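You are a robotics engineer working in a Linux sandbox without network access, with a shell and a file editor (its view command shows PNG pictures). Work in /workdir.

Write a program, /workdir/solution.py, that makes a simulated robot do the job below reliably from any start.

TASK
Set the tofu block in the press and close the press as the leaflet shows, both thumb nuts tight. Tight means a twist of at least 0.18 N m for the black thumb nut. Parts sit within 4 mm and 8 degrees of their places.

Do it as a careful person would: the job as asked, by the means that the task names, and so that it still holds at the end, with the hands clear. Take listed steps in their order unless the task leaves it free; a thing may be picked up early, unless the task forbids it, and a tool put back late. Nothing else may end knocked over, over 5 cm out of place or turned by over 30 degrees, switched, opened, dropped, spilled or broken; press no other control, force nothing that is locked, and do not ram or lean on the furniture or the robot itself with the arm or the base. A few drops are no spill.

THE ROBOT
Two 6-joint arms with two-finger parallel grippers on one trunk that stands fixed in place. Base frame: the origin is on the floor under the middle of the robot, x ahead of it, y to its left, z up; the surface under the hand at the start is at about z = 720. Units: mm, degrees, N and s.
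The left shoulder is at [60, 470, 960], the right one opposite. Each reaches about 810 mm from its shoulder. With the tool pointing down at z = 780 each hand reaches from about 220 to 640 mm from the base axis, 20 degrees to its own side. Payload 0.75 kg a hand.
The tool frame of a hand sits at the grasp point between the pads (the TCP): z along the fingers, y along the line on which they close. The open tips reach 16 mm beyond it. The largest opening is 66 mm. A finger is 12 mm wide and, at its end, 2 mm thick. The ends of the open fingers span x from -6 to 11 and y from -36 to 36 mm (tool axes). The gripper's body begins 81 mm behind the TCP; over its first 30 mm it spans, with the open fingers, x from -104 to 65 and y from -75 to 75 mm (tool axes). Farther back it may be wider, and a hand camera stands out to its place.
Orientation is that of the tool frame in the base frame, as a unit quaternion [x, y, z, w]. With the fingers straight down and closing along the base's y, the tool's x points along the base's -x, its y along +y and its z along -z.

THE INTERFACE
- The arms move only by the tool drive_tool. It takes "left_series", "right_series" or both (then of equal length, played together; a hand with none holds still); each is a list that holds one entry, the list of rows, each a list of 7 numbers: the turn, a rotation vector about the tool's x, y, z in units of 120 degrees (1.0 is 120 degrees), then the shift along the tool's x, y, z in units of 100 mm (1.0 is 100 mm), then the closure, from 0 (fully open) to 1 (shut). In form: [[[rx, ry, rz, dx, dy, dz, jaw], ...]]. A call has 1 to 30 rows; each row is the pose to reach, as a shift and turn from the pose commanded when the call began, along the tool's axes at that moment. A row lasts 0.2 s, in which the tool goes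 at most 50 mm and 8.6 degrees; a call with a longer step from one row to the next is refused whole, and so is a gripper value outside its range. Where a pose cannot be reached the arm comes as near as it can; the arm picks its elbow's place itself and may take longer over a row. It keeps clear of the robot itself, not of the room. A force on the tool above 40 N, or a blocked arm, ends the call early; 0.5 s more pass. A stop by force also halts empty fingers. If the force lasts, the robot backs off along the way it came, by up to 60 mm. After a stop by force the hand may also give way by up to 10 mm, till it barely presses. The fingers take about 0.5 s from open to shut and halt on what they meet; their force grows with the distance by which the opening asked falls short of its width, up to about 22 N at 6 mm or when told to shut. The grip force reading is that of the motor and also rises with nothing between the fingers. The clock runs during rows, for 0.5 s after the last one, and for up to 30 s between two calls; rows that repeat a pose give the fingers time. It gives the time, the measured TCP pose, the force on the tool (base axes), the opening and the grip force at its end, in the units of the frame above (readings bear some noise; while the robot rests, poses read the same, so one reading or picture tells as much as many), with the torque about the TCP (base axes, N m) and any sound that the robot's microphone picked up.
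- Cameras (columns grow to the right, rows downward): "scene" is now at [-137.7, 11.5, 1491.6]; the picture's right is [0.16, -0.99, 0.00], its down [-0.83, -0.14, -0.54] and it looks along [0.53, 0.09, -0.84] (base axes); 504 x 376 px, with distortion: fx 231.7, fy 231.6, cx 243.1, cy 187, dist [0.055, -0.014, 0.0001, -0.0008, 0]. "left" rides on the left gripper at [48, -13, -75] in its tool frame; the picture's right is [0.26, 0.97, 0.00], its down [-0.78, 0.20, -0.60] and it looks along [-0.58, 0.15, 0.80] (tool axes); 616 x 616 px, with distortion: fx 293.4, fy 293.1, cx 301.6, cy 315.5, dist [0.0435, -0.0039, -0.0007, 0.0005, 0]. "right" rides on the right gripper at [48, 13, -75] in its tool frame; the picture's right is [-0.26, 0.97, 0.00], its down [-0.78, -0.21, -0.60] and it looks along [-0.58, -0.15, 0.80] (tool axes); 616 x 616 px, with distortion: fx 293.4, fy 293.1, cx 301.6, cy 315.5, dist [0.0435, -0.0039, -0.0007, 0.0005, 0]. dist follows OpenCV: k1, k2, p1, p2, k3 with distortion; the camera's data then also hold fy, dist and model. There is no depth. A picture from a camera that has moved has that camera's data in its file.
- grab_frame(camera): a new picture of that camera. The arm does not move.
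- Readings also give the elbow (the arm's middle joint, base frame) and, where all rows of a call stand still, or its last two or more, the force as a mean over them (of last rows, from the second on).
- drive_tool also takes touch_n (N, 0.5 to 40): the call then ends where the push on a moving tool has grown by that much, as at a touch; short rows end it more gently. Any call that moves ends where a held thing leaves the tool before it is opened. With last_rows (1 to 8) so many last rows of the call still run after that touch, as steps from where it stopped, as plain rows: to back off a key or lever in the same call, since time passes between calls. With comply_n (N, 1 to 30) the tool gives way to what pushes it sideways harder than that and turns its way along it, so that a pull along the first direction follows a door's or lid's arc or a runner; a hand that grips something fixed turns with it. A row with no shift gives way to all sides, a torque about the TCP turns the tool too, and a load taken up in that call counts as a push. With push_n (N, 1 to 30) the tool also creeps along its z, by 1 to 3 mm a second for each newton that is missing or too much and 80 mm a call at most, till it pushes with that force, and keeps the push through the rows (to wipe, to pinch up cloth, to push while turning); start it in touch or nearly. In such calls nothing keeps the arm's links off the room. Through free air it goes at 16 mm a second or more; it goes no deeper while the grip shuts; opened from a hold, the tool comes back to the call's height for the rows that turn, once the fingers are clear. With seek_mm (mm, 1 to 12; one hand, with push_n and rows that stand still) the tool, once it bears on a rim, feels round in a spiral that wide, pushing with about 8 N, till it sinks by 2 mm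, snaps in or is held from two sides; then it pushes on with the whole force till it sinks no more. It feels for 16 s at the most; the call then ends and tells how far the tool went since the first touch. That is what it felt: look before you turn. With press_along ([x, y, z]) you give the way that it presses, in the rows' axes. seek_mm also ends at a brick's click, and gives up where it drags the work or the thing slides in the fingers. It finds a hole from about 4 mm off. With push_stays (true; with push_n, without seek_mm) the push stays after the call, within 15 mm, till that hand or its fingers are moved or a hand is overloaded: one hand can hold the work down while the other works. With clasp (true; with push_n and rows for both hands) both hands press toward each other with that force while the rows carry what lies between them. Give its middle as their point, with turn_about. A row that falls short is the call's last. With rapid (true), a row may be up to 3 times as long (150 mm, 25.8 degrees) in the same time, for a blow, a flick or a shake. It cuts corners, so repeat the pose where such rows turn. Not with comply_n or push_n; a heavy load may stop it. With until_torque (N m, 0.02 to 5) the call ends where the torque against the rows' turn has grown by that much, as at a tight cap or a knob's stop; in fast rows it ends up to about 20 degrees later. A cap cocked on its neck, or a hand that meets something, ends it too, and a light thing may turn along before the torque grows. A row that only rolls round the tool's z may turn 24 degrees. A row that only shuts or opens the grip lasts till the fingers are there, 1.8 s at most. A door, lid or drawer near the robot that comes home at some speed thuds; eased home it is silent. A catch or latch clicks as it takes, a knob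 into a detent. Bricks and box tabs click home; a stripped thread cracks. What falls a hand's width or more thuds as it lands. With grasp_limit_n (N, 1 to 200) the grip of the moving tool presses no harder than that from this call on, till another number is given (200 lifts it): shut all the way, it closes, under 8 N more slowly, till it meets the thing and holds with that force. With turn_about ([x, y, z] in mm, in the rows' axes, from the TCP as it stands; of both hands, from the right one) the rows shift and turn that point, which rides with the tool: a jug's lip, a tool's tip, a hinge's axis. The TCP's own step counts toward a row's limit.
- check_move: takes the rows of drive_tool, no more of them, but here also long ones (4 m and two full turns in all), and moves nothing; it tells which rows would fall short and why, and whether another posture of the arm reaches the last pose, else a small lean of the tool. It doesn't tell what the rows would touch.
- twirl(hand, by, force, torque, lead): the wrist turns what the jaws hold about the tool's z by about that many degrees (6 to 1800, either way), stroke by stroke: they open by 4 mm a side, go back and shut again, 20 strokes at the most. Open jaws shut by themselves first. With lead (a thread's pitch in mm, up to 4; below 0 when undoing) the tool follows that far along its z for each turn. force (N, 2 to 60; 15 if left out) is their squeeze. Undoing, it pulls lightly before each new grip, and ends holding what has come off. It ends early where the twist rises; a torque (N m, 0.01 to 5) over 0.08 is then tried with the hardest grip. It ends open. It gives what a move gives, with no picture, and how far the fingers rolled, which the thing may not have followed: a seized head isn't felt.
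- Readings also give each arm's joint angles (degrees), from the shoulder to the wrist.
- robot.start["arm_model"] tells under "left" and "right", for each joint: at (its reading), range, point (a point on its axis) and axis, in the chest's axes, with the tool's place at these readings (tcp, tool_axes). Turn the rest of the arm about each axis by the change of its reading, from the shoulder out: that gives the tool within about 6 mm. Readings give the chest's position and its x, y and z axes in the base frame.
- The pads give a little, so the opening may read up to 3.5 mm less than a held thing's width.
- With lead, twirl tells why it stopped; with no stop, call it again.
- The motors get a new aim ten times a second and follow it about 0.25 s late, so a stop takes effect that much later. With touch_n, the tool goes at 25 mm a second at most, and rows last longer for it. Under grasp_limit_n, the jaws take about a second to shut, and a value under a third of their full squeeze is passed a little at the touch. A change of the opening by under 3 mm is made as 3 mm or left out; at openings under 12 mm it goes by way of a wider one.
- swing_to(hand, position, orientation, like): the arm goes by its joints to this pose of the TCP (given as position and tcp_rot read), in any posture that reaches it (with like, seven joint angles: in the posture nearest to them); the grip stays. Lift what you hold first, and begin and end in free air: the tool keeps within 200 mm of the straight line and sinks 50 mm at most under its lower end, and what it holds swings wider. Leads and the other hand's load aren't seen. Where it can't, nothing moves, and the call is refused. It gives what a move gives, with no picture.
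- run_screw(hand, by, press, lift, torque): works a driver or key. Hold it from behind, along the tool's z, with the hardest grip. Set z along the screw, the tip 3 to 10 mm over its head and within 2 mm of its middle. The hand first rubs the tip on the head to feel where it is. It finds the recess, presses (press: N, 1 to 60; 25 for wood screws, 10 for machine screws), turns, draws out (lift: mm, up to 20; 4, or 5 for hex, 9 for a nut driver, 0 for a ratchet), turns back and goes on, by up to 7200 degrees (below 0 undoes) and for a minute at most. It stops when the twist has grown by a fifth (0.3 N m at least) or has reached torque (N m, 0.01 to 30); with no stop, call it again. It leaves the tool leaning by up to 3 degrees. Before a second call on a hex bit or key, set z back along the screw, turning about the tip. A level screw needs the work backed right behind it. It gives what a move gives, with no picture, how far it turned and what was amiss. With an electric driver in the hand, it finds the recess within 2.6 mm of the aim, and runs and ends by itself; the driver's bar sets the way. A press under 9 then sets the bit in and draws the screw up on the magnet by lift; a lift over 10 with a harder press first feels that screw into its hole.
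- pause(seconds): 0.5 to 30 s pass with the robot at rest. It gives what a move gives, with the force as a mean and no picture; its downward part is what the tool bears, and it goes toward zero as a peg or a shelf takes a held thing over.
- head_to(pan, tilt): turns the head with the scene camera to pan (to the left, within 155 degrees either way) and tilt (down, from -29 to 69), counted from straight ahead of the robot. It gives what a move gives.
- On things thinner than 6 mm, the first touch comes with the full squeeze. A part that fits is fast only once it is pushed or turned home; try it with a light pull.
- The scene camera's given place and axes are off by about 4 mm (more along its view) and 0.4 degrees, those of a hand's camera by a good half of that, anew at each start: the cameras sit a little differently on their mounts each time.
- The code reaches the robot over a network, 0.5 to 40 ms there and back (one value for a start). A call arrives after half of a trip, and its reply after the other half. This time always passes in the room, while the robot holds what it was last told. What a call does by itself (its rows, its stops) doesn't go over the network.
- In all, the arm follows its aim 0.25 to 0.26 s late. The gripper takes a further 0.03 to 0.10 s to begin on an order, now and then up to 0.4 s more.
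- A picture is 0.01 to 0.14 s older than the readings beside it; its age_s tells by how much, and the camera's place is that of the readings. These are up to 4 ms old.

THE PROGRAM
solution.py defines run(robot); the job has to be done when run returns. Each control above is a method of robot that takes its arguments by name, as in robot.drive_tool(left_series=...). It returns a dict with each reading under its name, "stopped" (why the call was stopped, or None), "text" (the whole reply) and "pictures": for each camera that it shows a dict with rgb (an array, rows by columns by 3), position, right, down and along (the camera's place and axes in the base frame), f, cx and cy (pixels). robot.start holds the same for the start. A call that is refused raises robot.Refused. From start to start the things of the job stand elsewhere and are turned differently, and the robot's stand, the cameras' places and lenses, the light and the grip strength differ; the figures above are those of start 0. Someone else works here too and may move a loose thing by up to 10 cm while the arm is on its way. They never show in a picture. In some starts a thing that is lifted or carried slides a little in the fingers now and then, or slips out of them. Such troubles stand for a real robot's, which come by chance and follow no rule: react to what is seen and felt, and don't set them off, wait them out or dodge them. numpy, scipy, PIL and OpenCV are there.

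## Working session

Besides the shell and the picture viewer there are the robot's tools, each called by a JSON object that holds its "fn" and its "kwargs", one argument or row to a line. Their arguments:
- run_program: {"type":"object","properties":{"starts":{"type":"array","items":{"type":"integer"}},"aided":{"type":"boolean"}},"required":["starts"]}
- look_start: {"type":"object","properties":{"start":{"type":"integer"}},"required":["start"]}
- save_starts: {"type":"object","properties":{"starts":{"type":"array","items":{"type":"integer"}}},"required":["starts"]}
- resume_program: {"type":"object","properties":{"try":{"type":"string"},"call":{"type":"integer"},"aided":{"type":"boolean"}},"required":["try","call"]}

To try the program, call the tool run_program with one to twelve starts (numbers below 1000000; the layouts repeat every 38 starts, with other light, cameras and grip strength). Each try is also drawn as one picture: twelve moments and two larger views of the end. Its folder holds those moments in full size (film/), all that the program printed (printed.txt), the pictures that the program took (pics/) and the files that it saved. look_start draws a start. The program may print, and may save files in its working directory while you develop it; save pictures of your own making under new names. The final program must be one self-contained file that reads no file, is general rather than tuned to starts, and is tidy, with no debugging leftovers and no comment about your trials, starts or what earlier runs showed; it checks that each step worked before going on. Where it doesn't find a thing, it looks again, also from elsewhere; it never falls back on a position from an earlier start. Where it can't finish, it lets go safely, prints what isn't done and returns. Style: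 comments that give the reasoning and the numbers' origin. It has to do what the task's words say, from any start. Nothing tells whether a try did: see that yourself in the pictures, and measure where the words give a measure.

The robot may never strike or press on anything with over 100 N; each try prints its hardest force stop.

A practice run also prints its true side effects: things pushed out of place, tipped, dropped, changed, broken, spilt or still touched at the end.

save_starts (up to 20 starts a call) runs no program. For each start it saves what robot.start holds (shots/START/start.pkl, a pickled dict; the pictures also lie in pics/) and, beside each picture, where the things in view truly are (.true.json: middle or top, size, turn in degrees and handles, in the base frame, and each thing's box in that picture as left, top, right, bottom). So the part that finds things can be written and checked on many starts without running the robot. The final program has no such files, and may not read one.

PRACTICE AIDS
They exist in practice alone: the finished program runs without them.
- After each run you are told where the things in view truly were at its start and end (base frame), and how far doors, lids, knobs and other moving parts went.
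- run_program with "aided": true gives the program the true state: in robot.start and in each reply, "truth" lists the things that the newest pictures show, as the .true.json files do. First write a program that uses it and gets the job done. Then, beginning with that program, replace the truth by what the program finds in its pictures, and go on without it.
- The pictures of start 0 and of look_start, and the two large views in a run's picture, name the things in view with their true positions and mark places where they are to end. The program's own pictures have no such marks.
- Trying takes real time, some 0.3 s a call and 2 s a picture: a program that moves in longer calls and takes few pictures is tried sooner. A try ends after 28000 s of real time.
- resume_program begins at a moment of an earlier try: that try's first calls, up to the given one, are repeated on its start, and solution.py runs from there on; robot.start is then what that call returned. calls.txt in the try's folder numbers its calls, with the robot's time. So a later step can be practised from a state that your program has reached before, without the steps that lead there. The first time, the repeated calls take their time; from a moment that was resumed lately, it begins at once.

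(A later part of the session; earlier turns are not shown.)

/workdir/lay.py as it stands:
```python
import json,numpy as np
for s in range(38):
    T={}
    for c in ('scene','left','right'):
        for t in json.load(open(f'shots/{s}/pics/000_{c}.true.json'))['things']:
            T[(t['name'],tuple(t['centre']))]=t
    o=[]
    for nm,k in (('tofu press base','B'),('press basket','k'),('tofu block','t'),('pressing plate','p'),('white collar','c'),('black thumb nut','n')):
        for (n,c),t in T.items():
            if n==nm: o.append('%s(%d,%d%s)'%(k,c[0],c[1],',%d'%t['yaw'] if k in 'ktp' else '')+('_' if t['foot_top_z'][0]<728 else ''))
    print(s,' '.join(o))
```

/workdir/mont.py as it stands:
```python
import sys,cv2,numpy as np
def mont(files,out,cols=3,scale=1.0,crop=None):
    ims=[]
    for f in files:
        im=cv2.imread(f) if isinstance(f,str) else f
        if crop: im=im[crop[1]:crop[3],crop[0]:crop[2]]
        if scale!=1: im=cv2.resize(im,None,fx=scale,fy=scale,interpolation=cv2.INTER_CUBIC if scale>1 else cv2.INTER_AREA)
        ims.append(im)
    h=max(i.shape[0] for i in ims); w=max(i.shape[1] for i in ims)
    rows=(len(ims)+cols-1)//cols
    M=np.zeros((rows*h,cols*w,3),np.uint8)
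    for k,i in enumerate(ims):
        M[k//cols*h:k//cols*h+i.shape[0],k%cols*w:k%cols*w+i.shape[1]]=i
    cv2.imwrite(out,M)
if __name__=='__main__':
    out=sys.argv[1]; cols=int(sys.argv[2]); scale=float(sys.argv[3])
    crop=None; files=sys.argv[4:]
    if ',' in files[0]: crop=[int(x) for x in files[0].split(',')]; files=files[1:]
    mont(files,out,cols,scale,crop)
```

```bash
cd /workdir; cat src/c_shapes.py src/d_see.py
```

```text
# ---------------------------------------------------------------- what the things look like

# Each frame has its origin in the middle of the thing's underside, x along its length.
# The sizes were measured in pictures of the hand cameras.
POST_X, POST_TOP, FLOOR = 76.0, 107.0, 6.0
FOOT = 0.6                                                  # where a lower edge shows, in its own shadow

# Colour by which a thing differs from the grey around it (weights of red, green, blue).
GREEN, WOOD, CREAM = (-0.5, 1, -0.5), (0.7, 0, -0.7), (0.7, 0.4, -0.5)
LIGHT, DARK = (0.33, 0.33, 0.33), (-0.33, -0.33, -0.33)


def rectangle(half_x, half_y, x=0, y=0):
    return np.array([[1, 1], [-1, 1], [-1, -1], [1, -1]]) * [half_x, half_y] + np.array([x, y], float)


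def circle(radius, x=0, y=0, n=24):
    a = np.arange(n) * 2 * np.pi / n
    return np.c_[x + radius * np.cos(a), y + radius * np.sin(a)]


def rounded(half_x, half_y, radius):
    arc = np.r_[circle(radius, n=16), [[radius, 0]]]
    return np.concatenate([corner + arc[4 * k:4 * k + 5]
                           for k, corner in enumerate(rectangle(half_x - radius, half_y - radius))])


def level(outline, z):
    return np.c_[outline, np.full(len(outline), float(z))]


class Shape:
    """Sharp edges, round rods (whose outline depends on the view) and the convex solids that hide them."""

    def __init__(self, tone, toned_below=np.inf):
        self.tone, self.toned_below = np.array(tone, float), toned_below
        self.lines, self.rods, self.solids = [], [], []
        self.planes, self.firsts = np.zeros((0, 4)), []

    def path(self, points):
        points = np.array(points, float)
        self.lines += zip(points[:-1], points[1:])

    def loop(self, outline, z):
        self.path(level(np.r_[outline, outline[:1]], z))

    def rod(self, a, b, radius):
        self.rods.append((np.array(a, float), np.array(b, float), radius))

    def hull(self, points):
        self.solids.append(np.array(points, float))
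        self.firsts.append(len(self.planes))
        self.planes = np.r_[self.planes, np.unique(ConvexHull(points).equations.round(5), axis=0)]
        corners = np.concatenate(self.solids)
        self.low, self.high = corners.min(0), corners.max(0)

    def prism(self, outline, z0, z1):
        self.hull(np.r_[level(outline, z0), level(outline, z1)])

    def box(self, outline, z0, z1, uprights=True):
        self.loop(outline, z0)
        self.loop(outline, z1)
        if uprights:
            self.lines += zip(level(outline, z0), level(outline, z1))
        self.prism(outline, z0, z1)

    def edges(self, eye):
        """Start and end of each edge, with the rods' outlines as seen from the eye."""
        outlines = []
        for a, b, radius in self.rods:
            axis = unit(b - a)
            toward = eye - a - axis * ((eye - a) @ axis)
            near = min(radius / np.linalg.norm(toward), 1.0)
            aside = np.cross(axis, unit(toward)) * np.sqrt(1 - near * near)
            outlines += [np.array([a, b]) + radius * (near * unit(toward) + k * aside) for k in (1, -1)]
        return np.array(self.lines + outlines)

    def cast(self, T, rays):
        """How far rays from the origin go till they hit the shape at the pose T."""
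        eye, rays = inv(T)[:3, 3], rays @ T[:3, :3]
        middle = (self.low + self.high) / 2 - eye
        near = middle @ middle - np.maximum(rays @ middle, 0) ** 2 < np.sum((self.high - self.low) ** 2) / 4
        distance = np.full(len(rays), np.inf)
        if near.any():
            rate = rays[near] @ self.planes[:, :3].T + 1e-12
            t = -(self.planes[:, :3] @ eye + self.planes[:, 3]) / rate
            enter = np.maximum.reduceat(np.where(rate < 0, t, 0), self.firsts, axis=1)
            leave = np.minimum.reduceat(np.where(rate > 0, t, np.inf), self.firsts, axis=1)
            distance[near] = np.where(enter < leave, enter, np.inf).min(1)
        return distance


def board_shape():
    s = Shape(DARK)
    s.box(rounded(340, 165, 16), 1.4, 9, uprights=False)
    for x in (180, 270):                                    # the rests of the cross bar
        s.box(rectangle(5, 30, x, 30), 9, 19)
    return s


def base_shape():
    s = Shape(GREEN, toned_below=20)                        # the posts above that are steel
    outline, rim = rounded(100, 58, 8), 18.6
    s.loop(outline, 1)
    s.loop(outline, rim)
    s.loop(rounded(96.1, 54.1, 1.5), rim)
    s.prism(outline, 0, FLOOR)
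    for k in (1, -1):
        s.prism(outline[k * outline[:, 0] > 95], 0, rim)
        s.prism(outline[k * outline[:, 1] > 53], 0, rim)
        x = k * POST_X
        s.rod((x, 0, 14), (x, 0, 105), 4)
        s.loop(circle(3, x, n=12), 106)
        s.hull(np.r_[level(circle(3.9, x, n=12), 0), level(circle(3.9, x, n=12), 105), level(circle(3, x, n=12), 106)])
        s.loop(circle(7.7, x), 14)
        s.prism(circle(7.7, x, n=12), 0, 14)
        for rib in (rectangle(2.85, 16, k * 57), rectangle(10, 2.85, k * 34, 37), rectangle(10, 2.85, k * 34, -37)):
            s.box(rib, 6.5, 12.3)
    return s


def basket_shape():
    s = Shape(LIGHT)
    wall, slot, sill, top = 2.85, 16.1, 14, 46
    s.loop(rectangle(53, 33), FOOT)
    s.lines += zip(level(rectangle(53, 33), FOOT), level(rectangle(53, 33), top))
    s.prism(rectangle(53, 33), FOOT, 3)
    for k in (1, -1):
        s.prism(rectangle(wall / 2, 33, k * (53 - wall / 2)), FOOT, top)
        s.prism(rectangle(53, wall / 2, 0, k * (33 - wall / 2)), FOOT, sill)
        for j in (1, -1):
            s.prism(rectangle((53 - slot) / 2, wall / 2, k * (53 + slot) / 2, j * (33 - wall / 2)), FOOT, top)
        for x, y in ((53, 33), (53 - wall, 33 - wall)):
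            half = [(0, y, sill), (k * slot, y, sill), (k * slot, y, top), (k * x, y, top)]
            s.path(half + [(a, -b, c) for a, b, c in half[::-1]])
    return s


def tofu_shape():
    s = Shape(CREAM)
    r = 2.4
    corners = rectangle(48 - r, 28 - r)
    for a, b in zip(corners, np.roll(corners, -1, 0)):
        s.rod((*a, r), (*b, r), r)
        s.rod((*a, 36 - r), (*b, 36 - r), r)
        s.rod((*a, r), (*a, 36 - r), r)
    s.prism(rectangle(48 - 0.3 * r, 28 - 0.3 * r), 0.3 * r, 36 - 0.3 * r)
    return s


def plate_shape():
    s = Shape(GREEN)
    s.box(rectangle(49.1, 29.1), 1, 6)
    s.box(rectangle(29.7, 7.7), 6, 27.3)
    return s


def bar_shape():
    s = Shape(WOOD)
    s.box(rectangle(94, 15), FOOT, 12)
    for k in (1, -1):
        s.loop(circle(5, k * POST_X), 12)
    return s


def collar_shape():
    s = Shape(LIGHT)
    s.box(circle(12.08, n=32), FOOT, 10, uprights=False)
    s.loop(circle(4.5), 10)
    s.rod((0, 0, FOOT), (0, 0, 10), 12.08)
    return s


def nut_shape():
    """A knob with six lobes on a round boss; its x points at a dale between two lobes."""
    s = Shape(DARK)
    ring = circle(1, n=48)
    radius = 17 - 0.95 * np.cos(np.arange(48) * np.pi / 4)[:, None]
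    s.loop(ring * radius, 8)
    s.loop(ring * radius, 20.7)
    s.loop(ring * (radius - 1.9), 23.2)
    s.loop(circle(11.7), FOOT)
    s.rod((0, 0, FOOT), (0, 0, 8), 11.7)
    for x, y in circle(13, n=12)[1::2]:
        s.rod((x, y, 8), (x, y, 20.7), 5)
        s.prism(circle(4.9, x, y, 12), 8, 20.7)
    s.hull(np.r_[level(circle(15.9), 8), level(circle(15.9), 20.7), level(circle(14), 23.2)])
    s.prism(circle(11.6), FOOT, 8)
    return s


def fingers_shape(opening):
    """Both fingers in the tool's frame: a thin wedge each, with a knuckle behind it."""
    s = Shape(DARK)
    tip, toe, heel = (8.07, 2.36, 15.75), (8.07, 0, 15.75), (-1.7, 0, 15.75)
    ridge, back = (18.28, 24.16, -35), (-23.76, 6.08, -45.2)
    wedge = [tip, toe, heel, ridge, (18.3, 5.5, -35), (-29, 7.4, -59), (-29, 27, -59), (18, 7.4, -59), (18, 27, -59)]
    knuckle = [(x, y, z) for y in (7, 27.5) for x, z in
               ((18.5, -37), (25.2, -44.5), (27.3, -50), (26.5, -55), (19, -61), (18, -81), (-22, -81), (-22, -59))]
    for side in (1, -1):
        def placed(points):
            return (np.array(points, float) + [0, opening / 2, 0]) * [1, side, 1]

        s.path(placed([ridge, tip]))
        s.path(placed([toe, heel, back]))
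        s.hull(placed(wedge))
        s.hull(placed(knuckle))
    return s


# ---------------------------------------------------------------- fitting a shape to a picture

class Picture:
    """A picture, with the poses (in the camera's frame) of all that may hide something in it."""

    def __init__(self, data):
        self.image = cv2.GaussianBlur(data['rgb'].astype(np.float32), (0, 0), 0.6)
        self.image *= 125 / np.percentile(self.image[::4, ::4], 60)
        self.focal, self.centre = np.array([data['f'], data['fy']]), np.array([data['cx'], data['cy']])
        self.dist = data['dist']
        self.size = np.array(self.image.shape[1::-1])
        self.blocks = []

    def project(self, points):
        depth = np.maximum(points[..., 2], 1.0)
        x, y = np.clip(points[..., 0] / depth, -2, 2), np.clip(points[..., 1] / depth, -2, 2)
        k1, k2, p1, p2 = self.dist[:4]
        r2 = x * x + y * y
        gain = 1 + k1 * r2 + k2 * r2 * r2
        return self.centre + self.focal * np.stack([x * gain + 2 * p1 * x * y + p2 * (r2 + 2 * x * x),
                                                    y * gain + p1 * (r2 + 2 * y * y) + 2 * p2 * x * y], -1)

    def inside(self, pixels, margin=4):
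        return np.all((pixels > margin) & (pixels < self.size - 1 - margin), axis=-1)

    def hidden(self, rays):
        """How far the rays go till something else is in their way."""
        return np.min([np.full(len(rays), np.inf)] + [shape.cast(T, rays) for shape, T in self.blocks], axis=0)

    def samples(self, shape, T, gap=4):
        """Points on the edges that can be seen, about gap pixels apart: in the shape's frame, as
        pixels, with the edge's normal in the picture, and with the side (1, -1) on which the thing
        lies where the edge is part of its outline (else 0)."""
        edges = shape.edges(inv(T)[:3, 3])
        ends = apply(T, edges)
        length = np.linalg.norm(edges[:, 1] - edges[:, 0], axis=1) * self.focal[0] / np.maximum(ends[:, :, 2].mean(1), 60)
        total = np.cumsum(length)
        along = np.arange(gap / 2, total[-1], gap)
        which = np.searchsorted(total, along)
        way = edges[which, 1] - edges[which, 0]
        own = edges[which, 1] - way * ((total[which] - along) / length[which])[:, None]
        points = apply(T, own)
        keep = (points[:, 2] > 15) & self.inside(self.project(points))
        own, points, which, way = own[keep], points[keep], which[keep], unit(way[keep]) @ T[:3, :3].T
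        pixels = self.project(points)
        normals = unit(self.project(points + 0.1 * way) - pixels)[:, ::-1] * [-1, 1]
        aside = unit(np.cross(points, way))
        aside *= np.sign(np.sum((self.project(points + 0.1 * aside) - pixels) * normals, axis=1))[:, None]

        # A ray just to each side of the edge tells what lies there.
        distance = np.linalg.norm(points, axis=1)
        step = aside * np.maximum(0.35, distance / 400)[:, None]
        rays = unit(np.r_[points + step, points - step])
        wide = unit(np.r_[points + 4 * step, points - 4 * step])
        mine, others = shape.cast(T, rays).reshape(2, -1), self.hidden(wide).reshape(2, -1)
        beyond = mine.max(0) - distance
        keep = (others.min(0) > distance - 4) & (beyond > np.where(which < len(shape.lines), -0.8, 4))
        side = (np.isfinite(mine[0]).astype(int) - np.isfinite(mine[1])) * (own[:, 2] < shape.toned_below)
        return own[keep], pixels[keep], normals[keep], side[keep]

    def feature(self, tone):
        """How much of a thing's colour each pixel has, whatever the strength of the light."""
        colour = np.log(self.image + 12) @ np.array(tone, np.float32)
        if tone[0] == tone[1] == tone[2]:                   # white and black things have no hue
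            grey = np.log(self.image + 12)
            grey -= np.median(grey[::4, ::4].reshape(-1, 3) - grey[::4, ::4].reshape(-1, 3).mean(1, keepdims=True), axis=0)
            colour -= np.maximum(grey.max(2) - grey.min(2) - 0.12, 0)
        return colour

    def scan(self, shape, poses, shifts, blur):
        """Of the given poses, each moved by each of the shifts, the one whose outline lies best."""
        smooth = cv2.GaussianBlur(self.feature(shape.tone), (0, 0), blur)
        rise = np.dstack([cv2.Sobel(smooth, -1, 1, 0), cv2.Sobel(smooth, -1, 0, 1)]) * blur / 3
        rise /= np.linalg.norm(rise, axis=2, keepdims=True) + 0.12
        best = (-np.inf, None)
        for T in poses:
            own, _, normals, side = self.samples(shape, T, 2 * blur + 1)
            if np.count_nonzero(side) >= 6:
                pixels = self.project(apply(T, own[side != 0]) + shifts[:, None]).astype(np.float32)
                score = np.sum(cv2.remap(rise, pixels, None, cv2.INTER_LINEAR) * (normals * side[:, None])[side != 0], axis=(1, 2))
                score /= np.count_nonzero(side) + 4
                if score.max() > best[0]:
                    best = (score.max(), pose(shifts[score.argmax()]) @ T)
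        return best[1]

    def near(self, shape, T, spread):
        """Scan for a shape about the pose T, as far as the covariance of that pose allows."""
        variances, axes = np.linalg.eigh(spread[:3, :3])
        axes = (T[:3, :3] @ axes).T
        pixel = np.linalg.norm(T[:3, 3]) / self.focal[0]
        shown = np.maximum(np.linalg.norm(np.cross(axes, unit(T[:3, 3])), axis=1), 0.25)
        halves = 2.5 * np.sqrt(variances) * shown / pixel + 2
        step = max(1.5, halves.max() / 15, halves.prod() ** (1 / 3) / 6)
        return self.scan(shape, [T], grid(*[span(half, step) for half in halves]) * pixel / shown @ axes, step)

    def snap(self, shape, pixels, normals, side, reach):
        """Offset along each normal to the likeliest edge in the picture, and whether there is one."""
        steps = np.arange(-reach - 1, reach + 1.01, 0.5)
        profile = 0
        for k in (-1, 0, 1):
            grid = (pixels + k * normals[:, ::-1] * [1, -1])[:, None] + steps[:, None] * normals[:, None]
            profile = profile + cv2.remap(self.image, grid.astype(np.float32), None, cv2.INTER_LINEAR,
                                          borderMode=cv2.BORDER_REPLICATE) / 3
        change = profile[:, 2:] - profile[:, :-2]
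        strength = np.linalg.norm(change, axis=2)
        a, b, c = strength[:, :-2], strength[:, 1:-1], strength[:, 2:]
        right_way = (side[:, None] == 0) | ((change[:, 1:-1] @ shape.tone) * side[:, None] > 1.5)
        offset = steps[2:-2] + 0.25 * (a - c) / np.minimum(a - 2 * b + c, -1e-6)
        score = np.where((b >= a) & (b > c) & (b > 4.5) & right_way,
                         np.sqrt(b) * np.exp(-(np.clip(offset, -99, 99) / reach) ** 2), 0)
        best = np.arange(len(score)), score.argmax(1)
        return offset[best], score[best] > 0

    def fit(self, shape, expected, spread, start=None, reaches=(6, 4, 3, 2)):
        """Pose of a shape whose edges best match the picture, given where it is expected and the
        covariance of that. Also returns the information that the picture holds on the pose, and the
        share of the edges that matched. None if too little of it is in view."""
        T, stiffness = expected if start is None else start, np.linalg.inv(spread)
        for reach in reaches:
            own, pixels, normals, side = self.samples(shape, T, 3 if reach < 4 else 5)
            if np.count_nonzero(side) < 10:
                return None
            offset, found = self.snap(shape, pixels, normals, side, reach)
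            if reach > 4:
                found &= side != 0
            goal = pixels + normals * (offset * found)[:, None]
            for _ in range(4):
                points = apply(T, own)
                miss = np.sum((self.project(points) - goal) * normals, axis=1)
                rate = normals * self.focal / points[:, 2:]
                rate = np.c_[rate, -np.sum(rate * points[:, :2], axis=1) / points[:, 2]] @ T[:3, :3]
                rate = np.c_[rate, np.radians(np.cross(own, rate))]
                # Neighbours err alike, so many points count less than their number; the shapes
                # are true to about 0.2 mm, which matters close by.
                weight = found / (1 + (miss / (0.25 * reach)) ** 2) / (0.5 + (0.2 * self.focal[0] / points[:, 2]) ** 2)
                weight *= 150 / (150 + found.sum())
                information = rate.T @ (rate * weight[:, None])
                T = T @ from_six(-np.linalg.solve(information + stiffness, rate.T @ (weight * miss)
                                                  + stiffness @ to_six(inv(expected) @ T)))
        good = found & (np.abs(miss) < 0.7 + 0.2 * self.focal[0] / points[:, 2])
        return T, information, 0.75 * good[side != 0].mean() + 0.25 * good.mean()
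```

```bash
cd /workdir; cat src/e_world.py; cat dev.py replay.py t11.py
```

```text
# ---------------------------------------------------------------- where things and hands truly are

TABLE, BOARD_TOP = 720.0, 729.0
# Shape, and the turn after which the thing looks the same (0: any).
KINDS = {'board': (board_shape, 360), 'base': (base_shape, 180), 'bar': (bar_shape, 180), 'basket': (basket_shape, 180),
         'tofu': (tofu_shape, 180), 'plate': (plate_shape, 180), 'nut': (nut_shape, 60), 'collar': (collar_shape, 0)}

# An arm's errors and their standard deviations: the joints' zeros, the part of these that changes
# from pose to pose, the sag under the arm's weight, and the camera's seat on the hand.
ZERO, SLACK, SAG, SEAT = slice(0, 6), slice(6, 12), slice(12, 18), slice(18, 24)
ARM_DOUBT = np.array([1, 1.5, 1.5, 2.5, 2.5, 2.5] + [0.12, 0.15, 0.2, 0.2, 0.2, 0.2]
                     + [0, 0.5, 0.5, 0.5, 0.5, 0] + [2.5, 2, 3, 0.25, 0.25, 0.25])


def gravity(q):
    """Torque of the arm's weight on each joint, as a share of its greatest."""
    fore = turn('y', q[1] + q[2])
    hand = fore @ turn('z', q[3]) @ turn('y', q[4])
    wrist = np.cross(hand[:, 2], [0, 0, -1])
    elbow = 0.83 * fore[0, 2] + 0.17 * wrist[1]
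    return np.array([0, 0.6 * np.sin(np.radians(q[1] + 11)) + 0.4 * elbow, elbow, wrist @ fore[:, 2], wrist @ hand[:, 1], 0])


def grid(*axes):
    return np.stack(np.meshgrid(*axes, indexing='ij'), -1).reshape(-1, len(axes))


def span(half, step):
    return np.arange(-int(half / step), int(half / step) + 1) * float(step)


class Thing:
    def __init__(self, kind, first):
        self.kind, self.slot = kind, slice(first, first + 6)
        self.shape, self.period = KINDS[kind][0](), KINDS[kind][1]
        self.T = None                                       # pose in the parent's frame, once it is found
        self.parent = None                                  # None for the room, an arm, or another thing
        self.seen = False                                   # in the newest picture


class World:
    """A Kalman filter over the arms' errors and the things' poses, fed by the hand cameras."""

    def __init__(self, robot):
        self.robot = robot
        self.left, self.right = self.arms = [Arm(robot, 'left'), Arm(robot, 'right')]
        kinds = ['base', 'bar', 'basket', 'tofu', 'plate', 'nut', 'nut', 'collar', 'collar', 'board']
        self.things = [Thing(kind, 48 + 6 * n) for n, kind in enumerate(kinds)]
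        self.base, self.bar, self.basket, self.tofu, self.plate = self.things[:5]
        self.nuts, self.collars, self.board = self.things[5:7], self.things[7:9], self.things[9]
        self.x = np.zeros(48 + 6 * len(kinds))
        self.P = np.diag(np.r_[ARM_DOUBT, ARM_DOUBT, np.zeros(6 * len(kinds))] ** 2)
        for n, arm in enumerate(self.arms):
            data = robot.start['pictures'][arm.side]
            axes = Rotation.from_matrix(np.c_[data['right'], data['down'], data['along']]).as_matrix()
            arm.slot, arm.looked_from = slice(24 * n, 24 * n + 24), arm.q
            arm.seat = inv(forward(arm.side, arm.q)) @ pose(data['position'], axes)

    # -- poses

    def joint_error(self, arm, q, x=None):
        e = (self.x if x is None else x)[arm.slot]
        return e[ZERO] + e[SLACK] + e[SAG] * gravity(q)

    def tool(self, arm, x=None):
        return forward(arm.side, arm.q + self.joint_error(arm, arm.q, x))

    def camera(self, arm, x=None):
        return self.tool(arm, x) @ from_six((self.x if x is None else x)[arm.slot][SEAT]) @ arm.seat

    def where(self, body, x=None):
        if body is None or isinstance(body, Arm):
            return np.eye(4) if body is None else self.tool(body, x)
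        return self.where(body.parent, x) @ body.T @ from_six((self.x if x is None else x)[body.slot])

    def known(self):
        return [thing for thing in self.things if thing.T is not None]

    def put(self, thing, T, doubt, parent=None):
        """Start anew on a thing: it is at T in the room, give or take doubt, and moves with parent."""
        thing.parent, thing.T = parent, inv(self.where(parent)) @ T
        self.x[thing.slot], self.P[thing.slot], self.P[:, thing.slot] = 0, 0, 0
        self.loosen(thing, doubt)

    def loosen(self, thing, doubt):
        self.P[thing.slot, thing.slot] += np.diag(np.square(doubt, dtype=float))

    # -- the filter

    def linear(self, arm, body):
        """A body's pose in an arm's camera, and how that changes with the filter's state."""
        T = inv(self.camera(arm)) @ self.where(body)
        used, link = set(range(arm.slot.start, arm.slot.stop)), body
        while link is not None:
            used |= set(range(link.slot.start, link.slot.stop))
            link = None if isinstance(link, Arm) else link.parent
        rate = np.zeros((6, len(self.x)))
        for k in used:
            x = self.x.copy()
            x[k] += 0.01
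            rate[:, k] = to_six(inv(T) @ inv(self.camera(arm, x)) @ self.where(body, x)) / 0.01
        return T, rate

    def measure(self, picture, arm, body, shape, start=None, reaches=(6, 4, 3, 2), least=0.62):
        """Fit a body in the picture. If its edges match, and the pose is a likely one, learn from it."""
        expected, rate = self.linear(arm, body)
        spread = rate @ self.P @ rate.T + 1e-6 * np.eye(6)
        if start is None:
            start = picture.near(shape, expected, spread)
        result = None if start is None else picture.fit(shape, expected, spread, start, reaches)
        if result is None:
            return False
        T, information, matched = result
        change = to_six(inv(expected) @ T)
        self.last = (matched, change @ np.linalg.solve(spread, change))
        if matched < least or change @ np.linalg.solve(spread, change) > 40:
            return False
        before = self.x.copy()
        for again in range(3):
            self.x = before + self.P @ rate.T @ np.linalg.solve(spread, change + rate @ (self.x - before))
            if np.abs(change).max() < 1.5:
                break
            expected, rate = self.linear(arm, body)
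            spread, change = rate @ self.P @ rate.T + 1e-6 * np.eye(6), to_six(inv(expected) @ T)
        gain = self.P @ rate.T
        self.P -= gain @ np.linalg.solve(np.eye(6) + information @ spread, information) @ gain.T
        self.P = (self.P + self.P.T) / 2
        for thing in self.known():
            thing.T = thing.T @ from_six(self.x[thing.slot])
            self.x[thing.slot] = 0
        return True

    def calibrate(self, arm, data):
        """Find the camera's seat from the outline of the open fingers."""
        picture, fingers = Picture(data), fingers_shape(arm.opening)
        T = inv(self.camera(arm)) @ self.tool(arm)
        start = picture.scan(fingers, [T], grid(span(7, 0.7), span(6, 0.7), span(9, 1)) @ T[:3, :3].T, 2)
        return self.measure(picture, arm, arm, fingers, start, (5, 4, 3, 2), 0.8)

    def stage(self, picture, arm, thing):
        """Tell the picture what may hide the thing."""
        view = inv(self.camera(arm))
        picture.blocks = [(other.shape, view @ self.where(other)) for other in self.known() if other not in (thing, self.board)]
        picture.blocks.append((picture.fingers, view @ self.tool(arm)))

    def observe(self, arm, data):
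        """Take in a picture: follow up all known things in it."""
        keep = 0.9 * np.exp(-np.abs(arm.q - arm.looked_from).max() / 25)
        arm.looked_from, slack = arm.q, np.arange(len(self.x))[arm.slot][SLACK]
        self.x[slack] *= keep
        self.P[slack] *= keep
        self.P[:, slack] *= keep
        self.P[slack, slack] += (1 - keep ** 2) * ARM_DOUBT[SLACK] ** 2
        picture = Picture(data)
        picture.fingers = fingers_shape(arm.opening)
        for thing in self.known():
            self.stage(picture, arm, thing)
            self.last = None
            thing.seen = self.measure(picture, arm, thing, thing.shape)
            thing.last = self.last
        return picture

    # -- finding things

    def resting(self, thing, T):
        """A thing at T set level on what lies under it, and how sure its height and tilt then are."""
        x, y, yaw = T[0, 3], T[1, 3], yaw_of(T)
        if thing is self.board:
            return flat(x, y, TABLE, yaw), [40, 40, 0.1, 0.02, 0.02, 2]
        if thing is self.base:
            return flat(x, y, BOARD_TOP, yaw), [10, 10, 0.1, 0.03, 0.03, 8]
        if thing is self.bar:                               # on its rests, or beside them
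            return flat(x, y, BOARD_TOP + 9, yaw), [10, 10, 3, 0.5, 0.5, 8]
        inside = self.on_board(T[:3, 3])
        if inside > 14 or inside < -np.linalg.norm(thing.shape.high[:2]) - 4:
            return flat(x, y, BOARD_TOP if inside > 0 else TABLE, yaw), [10, 10, 0.3, 0.2, 0.2, 8]
        return flat(x, y, (BOARD_TOP + TABLE) / 2, yaw), [10, 10, 4, 10, 10, 8]

    def on_board(self, points):
        """How far points lie within the board's outline."""
        return np.min([340, 165] - np.abs(apply(inv(self.where(self.board)), points)[..., :2]), axis=-1)

    def blobs(self, picture, view, thing):
        """Places where a patch of the thing's size and colour stands out, the plainest first."""
        radius = 0.85 * np.linalg.norm(thing.shape.high[:2]) if thing.period > 60 else thing.shape.high[1]
        cell = max(2.5, radius / 10)
        xs, ys = 430 + span(270, cell), span(520, cell)
        points = level(grid(xs, ys), BOARD_TOP + min(thing.shape.high[2] / 2, 20))
        seen = apply(view, points)
        pixels = picture.project(seen)
        valid = picture.inside(pixels) & (np.linalg.norm(seen, axis=1) < 14 * radius + 220)
        valid[valid] = picture.hidden(unit(seen[valid])) > np.linalg.norm(seen[valid], axis=1) + 25
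        valid = valid.reshape(len(xs), -1).astype(np.float32)
        colour = cv2.remap(picture.feature(thing.shape.tone), pixels.reshape(len(xs), -1, 2).astype(np.float32), None, cv2.INTER_LINEAR)

        def mean(inner, outer):
            r = np.hypot(*np.meshgrid(span(outer, cell), span(outer, cell)))
            kernel = ((r >= inner) & (r <= outer)).astype(np.float32)
            share = cv2.filter2D(valid, -1, kernel / kernel.sum(), borderType=cv2.BORDER_CONSTANT)
            return cv2.filter2D(colour * valid, -1, kernel / kernel.sum(), borderType=cv2.BORDER_CONSTANT) / (share + 1e-3), share

        (core, core_share), (around, around_share) = mean(0, radius), mean(1.3 * radius + 3, 1.6 * radius + 10)
        score = np.where((core_share > 0.45) & (around_share > 0.25), (core - around) * core_share, 0).astype(np.float32)
        if self.board.T is not None:
            score *= self.on_board(points).reshape(score.shape) > -130
        peaks = (score == cv2.dilate(score, np.ones((13, 13)))) & (score > 0.05)
        return points[peaks.ravel()][np.argsort(-score[peaks])][:3]

    def find(self, picture, arm, thing):
        """Search the picture for a thing that isn't known, or isn't where it was."""
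        view = inv(self.camera(arm))
        self.stage(picture, arm, thing)
        if thing is self.board:                             # the press stands on it, both along the table
            places, reach, size = [self.where(self.base)[:3, 3]], 150, 150
            yaws = np.arange(-96, -83, 2)
        else:
            size = 2 * np.linalg.norm(thing.shape.high[:2])
            places, reach = self.blobs(picture, view, thing), 0.3 * size + 4
            yaws = np.arange(0, thing.period or 1, 5 if thing.period > 60 else 10)
        kept = thing.T, thing.parent, self.P.copy()
        for place in places:
            pixel = np.linalg.norm(apply(view, place)) / picture.focal[0]
            blur = max(1.5, 0.02 * size / pixel)
            shifts = level(grid(span(reach, 1.6 * blur * pixel), span(reach, 1.6 * blur * pixel)), 0) @ view[:3, :3].T
            start = picture.scan(thing.shape, [view @ self.resting(thing, flat(*place, yaw))[0] for yaw in yaws], shifts, blur)
            if start is None:
                continue
            T, doubt = self.resting(thing, inv(view) @ start)
            start = view @ T
            ray = start[:3, 3]                              # keep it on the same ray if its height has changed
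            if self.in_view(picture, thing, start) < (0.2 if thing is self.board else 0.6) or self.clashes(thing, T):
                continue
            self.put(thing, T, doubt)
            thing.seen = self.measure(picture, arm, thing, thing.shape, start, (round(4 + 2 * blur), 6, 4, 3, 2), 0.7)
            if thing.seen:
                return True
            thing.T, thing.parent, self.P = kept[0], kept[1], kept[2].copy()
        return False

    def in_view(self, picture, thing, T):
        """Share of a thing's top, at the pose T in the camera, that the picture would show."""
        shape = thing.shape
        points = apply(T, level(grid(*np.linspace(shape.low, shape.high, 7).T[:2]), min(shape.high[2], 30)))
        return np.mean(picture.inside(picture.project(points))
                       & (picture.hidden(unit(points)) > np.linalg.norm(points, axis=1)))

    def clashes(self, thing, T):
        """Would the thing at T be in the middle of another that is known?"""
        for other in self.known():
            if other not in (thing, self.board) and thing is not self.board:
                own = apply(inv(self.where(other)), T[:3, 3])
                if np.all(np.abs(own[:2]) < other.shape.high[:2] + 6) and -12 < own[2] < other.shape.high[2] - 3:
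                    return True
        return False
import pickle,glob,time,sys
for f in sorted(glob.glob('/workdir/src/*.py')):
    exec(compile(open(f).read(),f,'exec'))
np.set_printoptions(precision=2, suppress=True, linewidth=200)
from mont import mont
NAMES = {'tofu press base': 'base', 'press basket': 'basket', 'tofu block': 'tofu', 'pressing plate': 'plate', 'cross bar': 'bar', 'white collar': 'collar', 'black thumb nut': 'nut','grey prep board':'board'}
def truth_poses(truth):
    return [(NAMES[t['name']], flat(*t['centre'][:2], t['foot_top_z'][0], t['yaw'])) for t in truth if t['name'] in NAMES]
def draw(pic, items, scale=1, gap=3):
    im = cv2.resize(np.clip(pic.image[:, :, ::-1],0,255).astype(np.uint8), None, fx=scale, fy=scale, interpolation=cv2.INTER_CUBIC)
    for k, (sh, T) in enumerate(items):
        pic.blocks=items[:k]+items[k+1:]
        own, uv, nr, pol = pic.samples(sh, T, gap)
        for p, q in zip((uv + .5) * scale - .5, pol): cv2.circle(im, tuple(np.round(p * 16).astype(int)), 12, (0, 0, 255) if q else (255, 0, 0), -1, cv2.LINE_AA, 4)
    return im
from dev import *
class Fake:
    def __init__(s,n): s.start=pickle.load(open(f'/workdir/shots/{n%38}/start.pkl','rb'))
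def alltruth(log):
    T={}
    for l in log:
        for k,P in truth_poses(l['truth'] or []): T[(k,round(P[0,3]),round(P[1,3]))]=(k,P)
    return list(T.values())
def match(w,tr):
    used=set(); out={}
    for k,P in tr:
        t=next((t for t in w.things if t.kind==k and t not in used),None)
        if t: used.add(t); out[t]=P
    return out
def view(w,arm,pic,scale=1):
    C=inv(w.camera(arm)); return draw(pic,[(t.shape,C@w.where(t)) for t in w.known()]+[(pic.fingers,C@w.tool(arm))],scale)
from replay import *
def go(n):
    out=[]
    log=pickle.load(open(f'runs/010_start{n}/log.pkl','rb'))[0]
    w=World(Fake(n)); tr=alltruth(log); t0=time.time()
    for a in w.arms:
        L=[l for l in log if l['side']==a.side]
        a.q=L[0]['q']; a.opening=L[0]['opening']; w.calibrate(a,L[0]['pic'])
        for i in (4,5,3,1,0,2):
            l=L[i]; a.q=l['q']; pic=w.observe(a,l['pic']); new=[]
            for t in [w.base,w.board]+w.things[1:9]:
                if t.T is None and (t is w.base or w.base.T is not None and (t is w.board or w.board.T is not None)):
                    if w.find(pic,a,t): new.append('%s %.2f'%(t.kind,w.last[0]))
            out.append(f'{a.side[0]}{i} '+', '.join(new)+' | '+' '.join('%s%.2f'%(t.kind[:3],t.last[0]) for t in w.known() if not t.seen and getattr(t,'last',None)))
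    s=''
    for t in w.things:
        if t.T is None: s+=f' {t.kind}:MISSING'; continue
        T=w.where(t); P=min((P for k,P in tr if k==t.kind),key=lambda P:np.linalg.norm(P[:3,3]-T[:3,3]))
        s+=' %s(%.0f %.0f %.1f %.1f)'%(t.kind[:4],*(T[:3,3]-P[:3,3]),wrap(yaw_of(T)-yaw_of(P),t.period or 1e-3))
    return f'{n} {time.time()-t0:.0f}s '+' ; '.join(out)+'\n   '+s
if __name__=='__main__':
    from multiprocessing import Pool
    for r in Pool(2).map(go,(0,3,11,13,30,36)): print(r)
```

```bash
cd /workdir; cat ml.py mont.py exp2.py; python3 lay.py | head -60
```

```text
import sys,pickle,cv2
from mont import mont
log=pickle.load(open(sys.argv[1]+'/log.pkl','rb'))[0]
ims=[]
for i in eval(sys.argv[4]):
    im=cv2.rotate(log[i]['pic']['rgb'][:,:,::-1].copy(),cv2.ROTATE_180); cv2.putText(im,str(i),(5,25),0,0.9,(0,255,255),2); ims.append(im)
mont(ims,'v/a.png',int(sys.argv[2]),float(sys.argv[3]))
import sys,cv2,numpy as np
def mont(files,out,cols=3,scale=1.0,crop=None):
    ims=[]
    for f in files:
        im=cv2.imread(f) if isinstance(f,str) else f
        if crop: im=im[crop[1]:crop[3],crop[0]:crop[2]]
        if scale!=1: im=cv2.resize(im,None,fx=scale,fy=scale,interpolation=cv2.INTER_CUBIC if scale>1 else cv2.INTER_AREA)
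        ims.append(im)
    h=max(i.shape[0] for i in ims); w=max(i.shape[1] for i in ims)
    rows=(len(ims)+cols-1)//cols
    M=np.zeros((rows*h,cols*w,3),np.uint8)
    for k,i in enumerate(ims):
        M[k//cols*h:k//cols*h+i.shape[0],k%cols*w:k%cols*w+i.shape[1]]=i
    cv2.imwrite(out,M)
if __name__=='__main__':
    out=sys.argv[1]; cols=int(sys.argv[2]); scale=float(sys.argv[3])
    crop=None; files=sys.argv[4:]
    if ',' in files[0]: crop=[int(x) for x in files[0].split(',')]; files=files[1:]
    mont(files,out,cols,scale,crop)
import pickle
def run(robot):
    log=[]
    arms=[Arm(robot,s) for s in ('left','right')]
    def snap(a,tag):
        r=robot.grab_frame(camera=a.side)
        log.append(dict(side=a.side,tag=tag,pic=r['pictures'][a.side],truth=r.get('truth'),q=a.q.copy(),aim=a.aim.copy(),way=a.way.copy(),opening=a.opening))
    def go(a,p,yaw,lean=(0,0),step=35):
        m=1 if a.side=='left' else -1
        T=downward((p[0],m*p[1],p[2]),m*yaw,(lean[0],m*lean[1])); q=backward(a.side,T)
        a.follow(a.line(q,step))
    for a in arms:
        m=1 if a.side=='left' else -1
        a.swing(backward(a.side,downward((300,m*430,1000),0)))
    robot.head_to(pan=0,tilt=55)
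    r=robot.grab_frame(camera='scene'); log.append(dict(side='scene',pic=r['pictures']['scene'],truth=r['truth']))
    for a in arms:
        for p,yaw in (((400,330,1000),-90),((400,130,1000),-90),((380,80,960),-20),((470,230,970),0),((330,300,980),0)):
            go(a,p,yaw); snap(a,'survey')
        go(a,(300,430,1000),0)
    pickle.dump((log,),open('log.pkl','wb'))
0 B(487,20) k(526,248,97) t(319,313,51) p(298,106,-117) c(387,-370)_ c(361,-273) n(309,-34) n(294,-255)
1 B(487,20) k(459,257,-56) t(293,238,-109) p(358,57,-71) c(251,-188) c(362,-65) n(248,-290) n(359,-286)
2 B(487,20) k(492,259,-13) t(281,274,88) p(282,103,-20) c(502,159) c(360,-3) n(362,-184) n(252,-305)
3 B(587,20) k(602,281,-18) t(440,300,81) p(451,8,-159) c(358,44) c(575,-385)_ n(448,-146) n(372,-266)
4 B(487,70) k(525,265,-14) t(322,280,-90) p(298,176,0) c(274,-69) c(382,77) n(380,-77) n(537,-73)
5 B(587,20) k(512,295,-89) t(405,289,87) p(621,198,-68) c(356,-197) c(389,43) n(353,-317) n(488,-123)
6 B(487,20) k(484,286,-99) t(326,327,-128) p(304,128,12) c(257,229) c(346,-50) n(497,-193) n(355,-365)_
7 B(487,20) k(505,188,-175) t(281,240,58) p(419,324,72) c(379,-53) c(485,-163) n(268,-193) n(367,-358)_
8 B(587,20) k(584,305,59) t(428,157,-132) p(465,-31,110) c(353,-44) c(398,-181) n(363,-132) n(618,-226)
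9 B(587,20) k(520,307,-122) t(388,291,68) p(415,20,28) c(407,-358)_ c(624,-166) n(452,-145) n(605,-227)
10 B(537,20) k(548,248,-101) t(349,290,-36) p(332,108,47) c(404,-52) c(537,-127) n(319,-84) n(323,-194)
11 B(537,20) k(487,230,-90) t(576,238,-101) p(364,194,108) c(287,-105)_ c(406,-195) n(437,-27) n(390,43)
12 B(487,20) k(447,302,169) t(312,273,-54) p(336,91,59) c(282,-19) c(386,-282) n(256,-270) n(303,-109)
13 B(437,120) k(476,349,-61) t(300,356,-132) p(279,170,81) c(335,-120) c(273,-180) n(335,-59) n(474,-96)
14 B(487,20) k(453,253,-19) t(304,284,168) p(293,176,55) c(276,-130) c(512,-261) n(385,35) n(341,-288)
15 B(437,120) k(387,330,-90) t(281,257,-178) p(485,320,61) c(279,-225)_ c(265,176) n(281,53) n(301,-7)
16 B(587,20) k(384,311,-173) t(374,188,120) p(386,46,165) c(493,50) c(429,-355)_ n(383,-153) n(482,-210)
17 B(487,20) k(428,197,85) t(279,208,-5) p(308,73,-32) c(266,-57) c(265,-231) n(298,-278) n(513,-166)
18 B(487,70) k(474,321,123) t(309,250,-24) p(287,94,-136) c(279,4) c(388,138) n(497,-87) n(518,-164)
19 B(487,70) k(515,247,-47) t(337,264,-136) p(285,102,177) c(375,-218) c(276,-21) n(533,-126) n(272,30)
20 B(487,70) k(481,321,171) t(292,342,-76) p(276,192,-122) c(293,48) c(366,-12) n(496,-234) n(261,-41)
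21 B(487,20) k(510,209,-49) t(386,322,-122) p(350,80,-172) c(285,-147) c(380,-93) n(306,-284) n(265,-216)
22 B(537,20) k(515,230,-94) t(408,234,-176) p(428,62,-98) c(574,-228) c(368,166) n(309,102) n(306,-90)
23 B(487,20) k(494,199,-101) t(364,244,30) p(359,68,-17) c(268,108) c(394,-48) n(378,-126) n(256,-2)
24 B(537,20) k(543,291,9) t(371,202,-139) p(369,52,-111) c(327,-221) c(318,-359)_ n(550,-220) n(318,-51)
25 B(487,20) k(479,245,30) t(282,270,145) p(322,139,170) c(407,156) c(255,-186) n(263,-83) n(397,-40)
26 B(587,20) k(561,310,-83) t(386,302,14) p(384,98,-55) c(484,113) c(362,-122) n(382,-40) n(481,-200)
27 B(587,20) k(601,203,-40) t(392,285,123) p(418,-16,152) c(346,71) c(600,-247) n(358,-189) n(472,-366)_
28 B(537,20) k(537,293,-8) t(360,290,-113) p(341,91,50) c(421,-41) c(345,-186) n(294,-168) n(337,-250)
29 B(487,20) k(398,235,140) t(291,227,93) p(359,71,42) c(386,-143) c(511,-157) n(266,-17) n(517,-247)
30 B(587,20) k(542,208,11) t(404,242,35) p(393,69,-2) c(353,-222) n(367,6) n(446,-117)
31 B(487,20) k(472,212,-49) t(328,269,83) p(338,127,93) c(332,-202) c(379,-197) n(257,68) n(253,-75)
32 B(487,20) k(463,265,-139) t(311,323,91) p(366,140,-179) c(371,-155) c(499,-263) n(255,36) n(505,-213)
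33 B(487,20) k(443,295,71) t(321,271,105) p(317,137,89) c(375,-290) c(259,-246) n(330,-392)_ n(248,69)
34 B(587,20) k(522,318,66) t(382,252,-134) p(396,138,4) c(352,-308) c(386,-234) n(417,-386)_ n(433,-86)
35 B(487,20) k(383,104,90) t(344,269,-93) p(301,70,-90) c(376,4) c(259,-61) n(341,-95) n(347,-236)
36 B(587,-30) k(605,194,45) t(380,211,159) p(441,8,119) c(471,151) c(483,102) n(449,-300) n(357,-155)
37 B(437,70) k(475,312,0) t(296,315,92) p(282,92,-78) c(327,-86) c(466,207) n(228,-31) n(478,-74)
```

```bash
cd /workdir; python3 ml.py runs/011_start0 4 0.7 "[0,1,2,3,4,5,6,7,8,9,10]"
```

```text
(no output)
```

View /workdir/v/a.png

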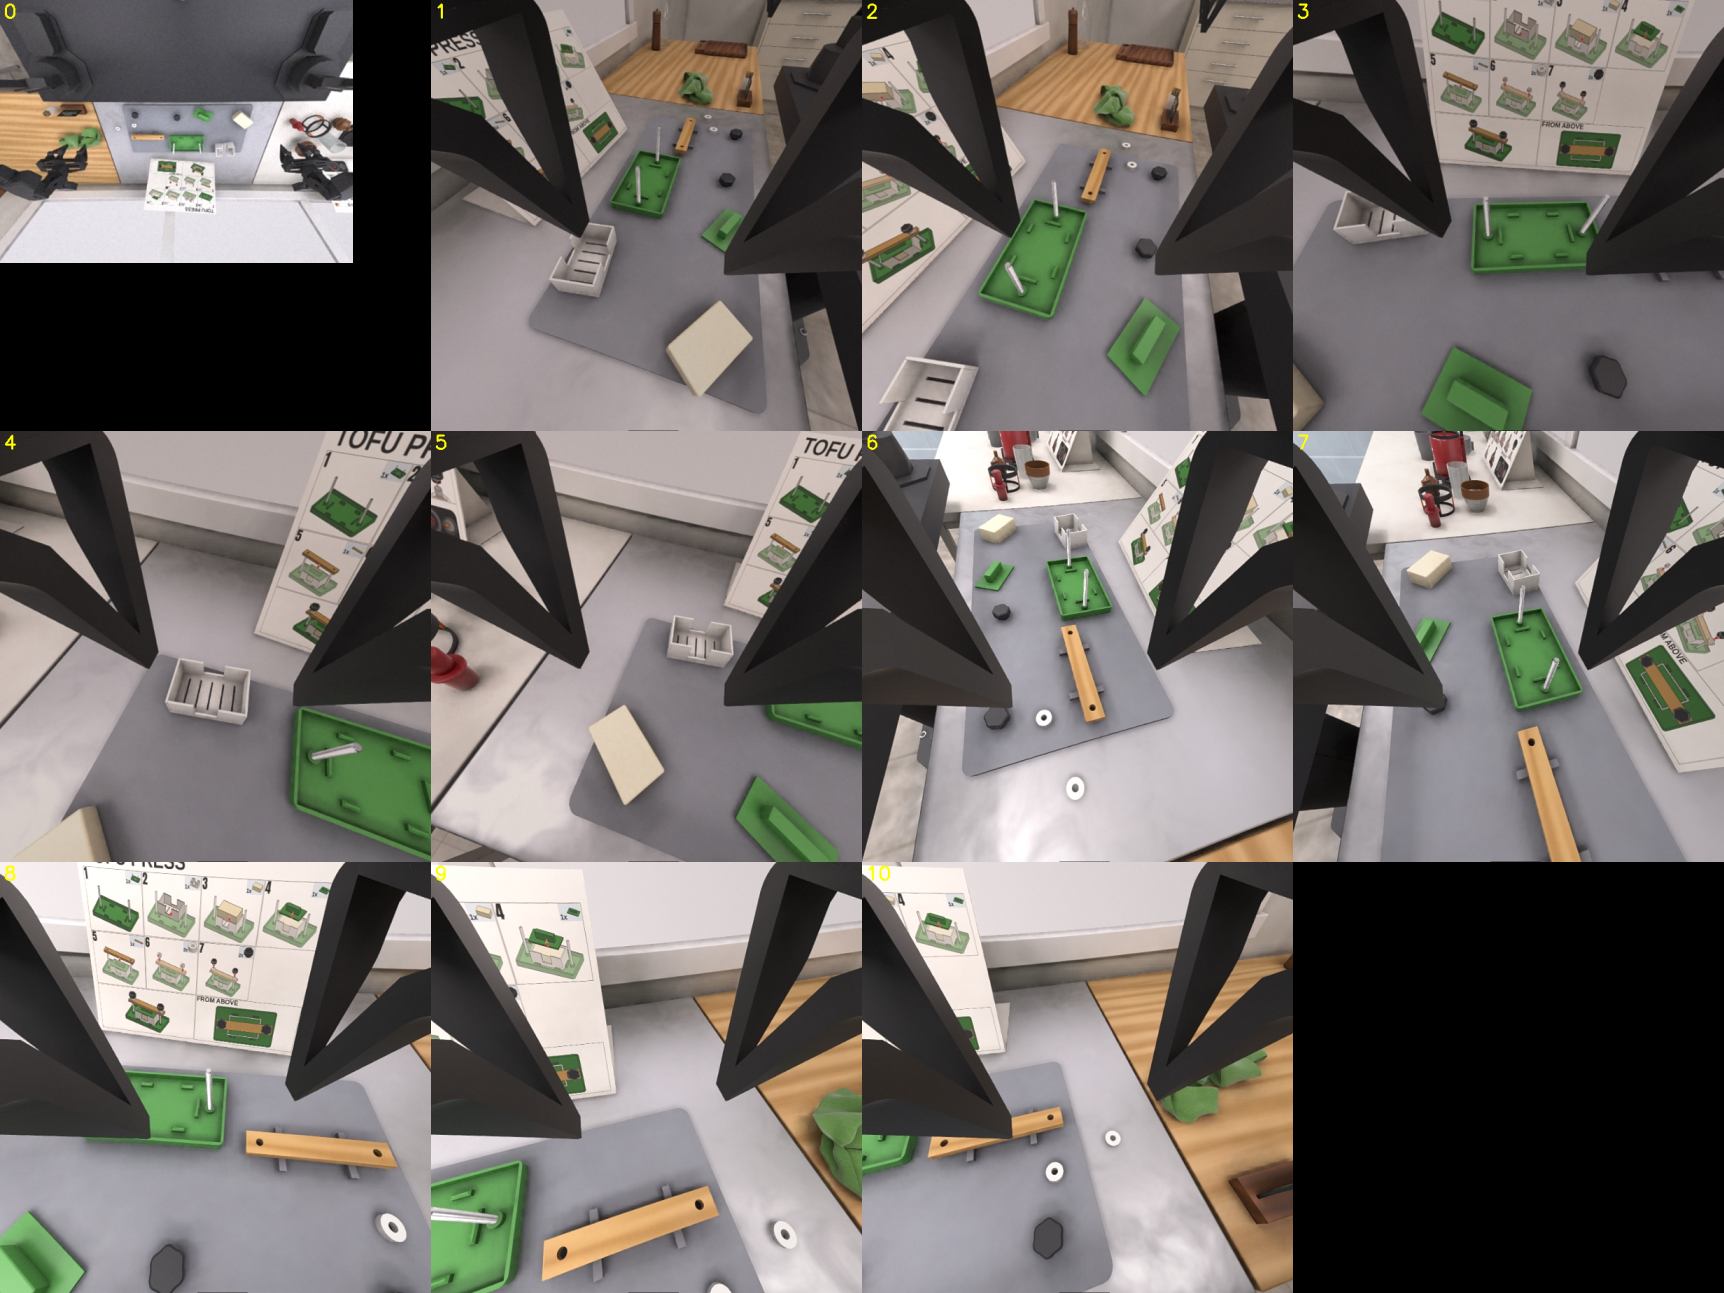

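```bash
cd /workdir; cat > t12.py <<'E'
from dev import *
ims=[]
for n in (0,3,6,9,11,13,15,30,33,36):
    log=pickle.load(open(f'runs/011_start{n}/log.pkl','rb'))[0]
    p=log[0]['pic']; print(n,p['position'],p['f'],p['rgb'].shape)
    h,w=p['rgb'].shape[:2]
    im=p['rgb'][:,:,::-1]; cx,cy=int(p['cx']),int(p['cy'])
    ims.append(cv2.resize(im[cy-50:cy+60,cx-130:cx+130],None,fx=3,fy=3,interpolation=cv2.INTER_CUBIC))
mont(ims,'v/a.png',2,1)
E
python3 t12.py
```

```text
0 [-134.2   -0.  1494.6] 231.7 (376, 504, 3)
3 [-134.2   -0.1 1494.6] 224.8 (376, 504, 3)
6 [-133.9    0.1 1493.9] 208.5 (376, 504, 3)
9 [-134.1    0.  1494.7] 202.4 (376, 504, 3)
11 [-134.1    0.1 1494.7] 190.3 (376, 504, 3)
13 [-134.2    0.1 1494.6] 195.2 (376, 504, 3)
15 [-134.2    0.  1494.5] 202.8 (376, 504, 3)
30 [-134.2    0.  1494.6] 193.1 (376, 504, 3)
33 [-134.2   -0.1 1494.5] 247.5 (376, 504, 3)
36 [-134.1    0.2 1494.6] 222.5 (376, 504, 3)
```

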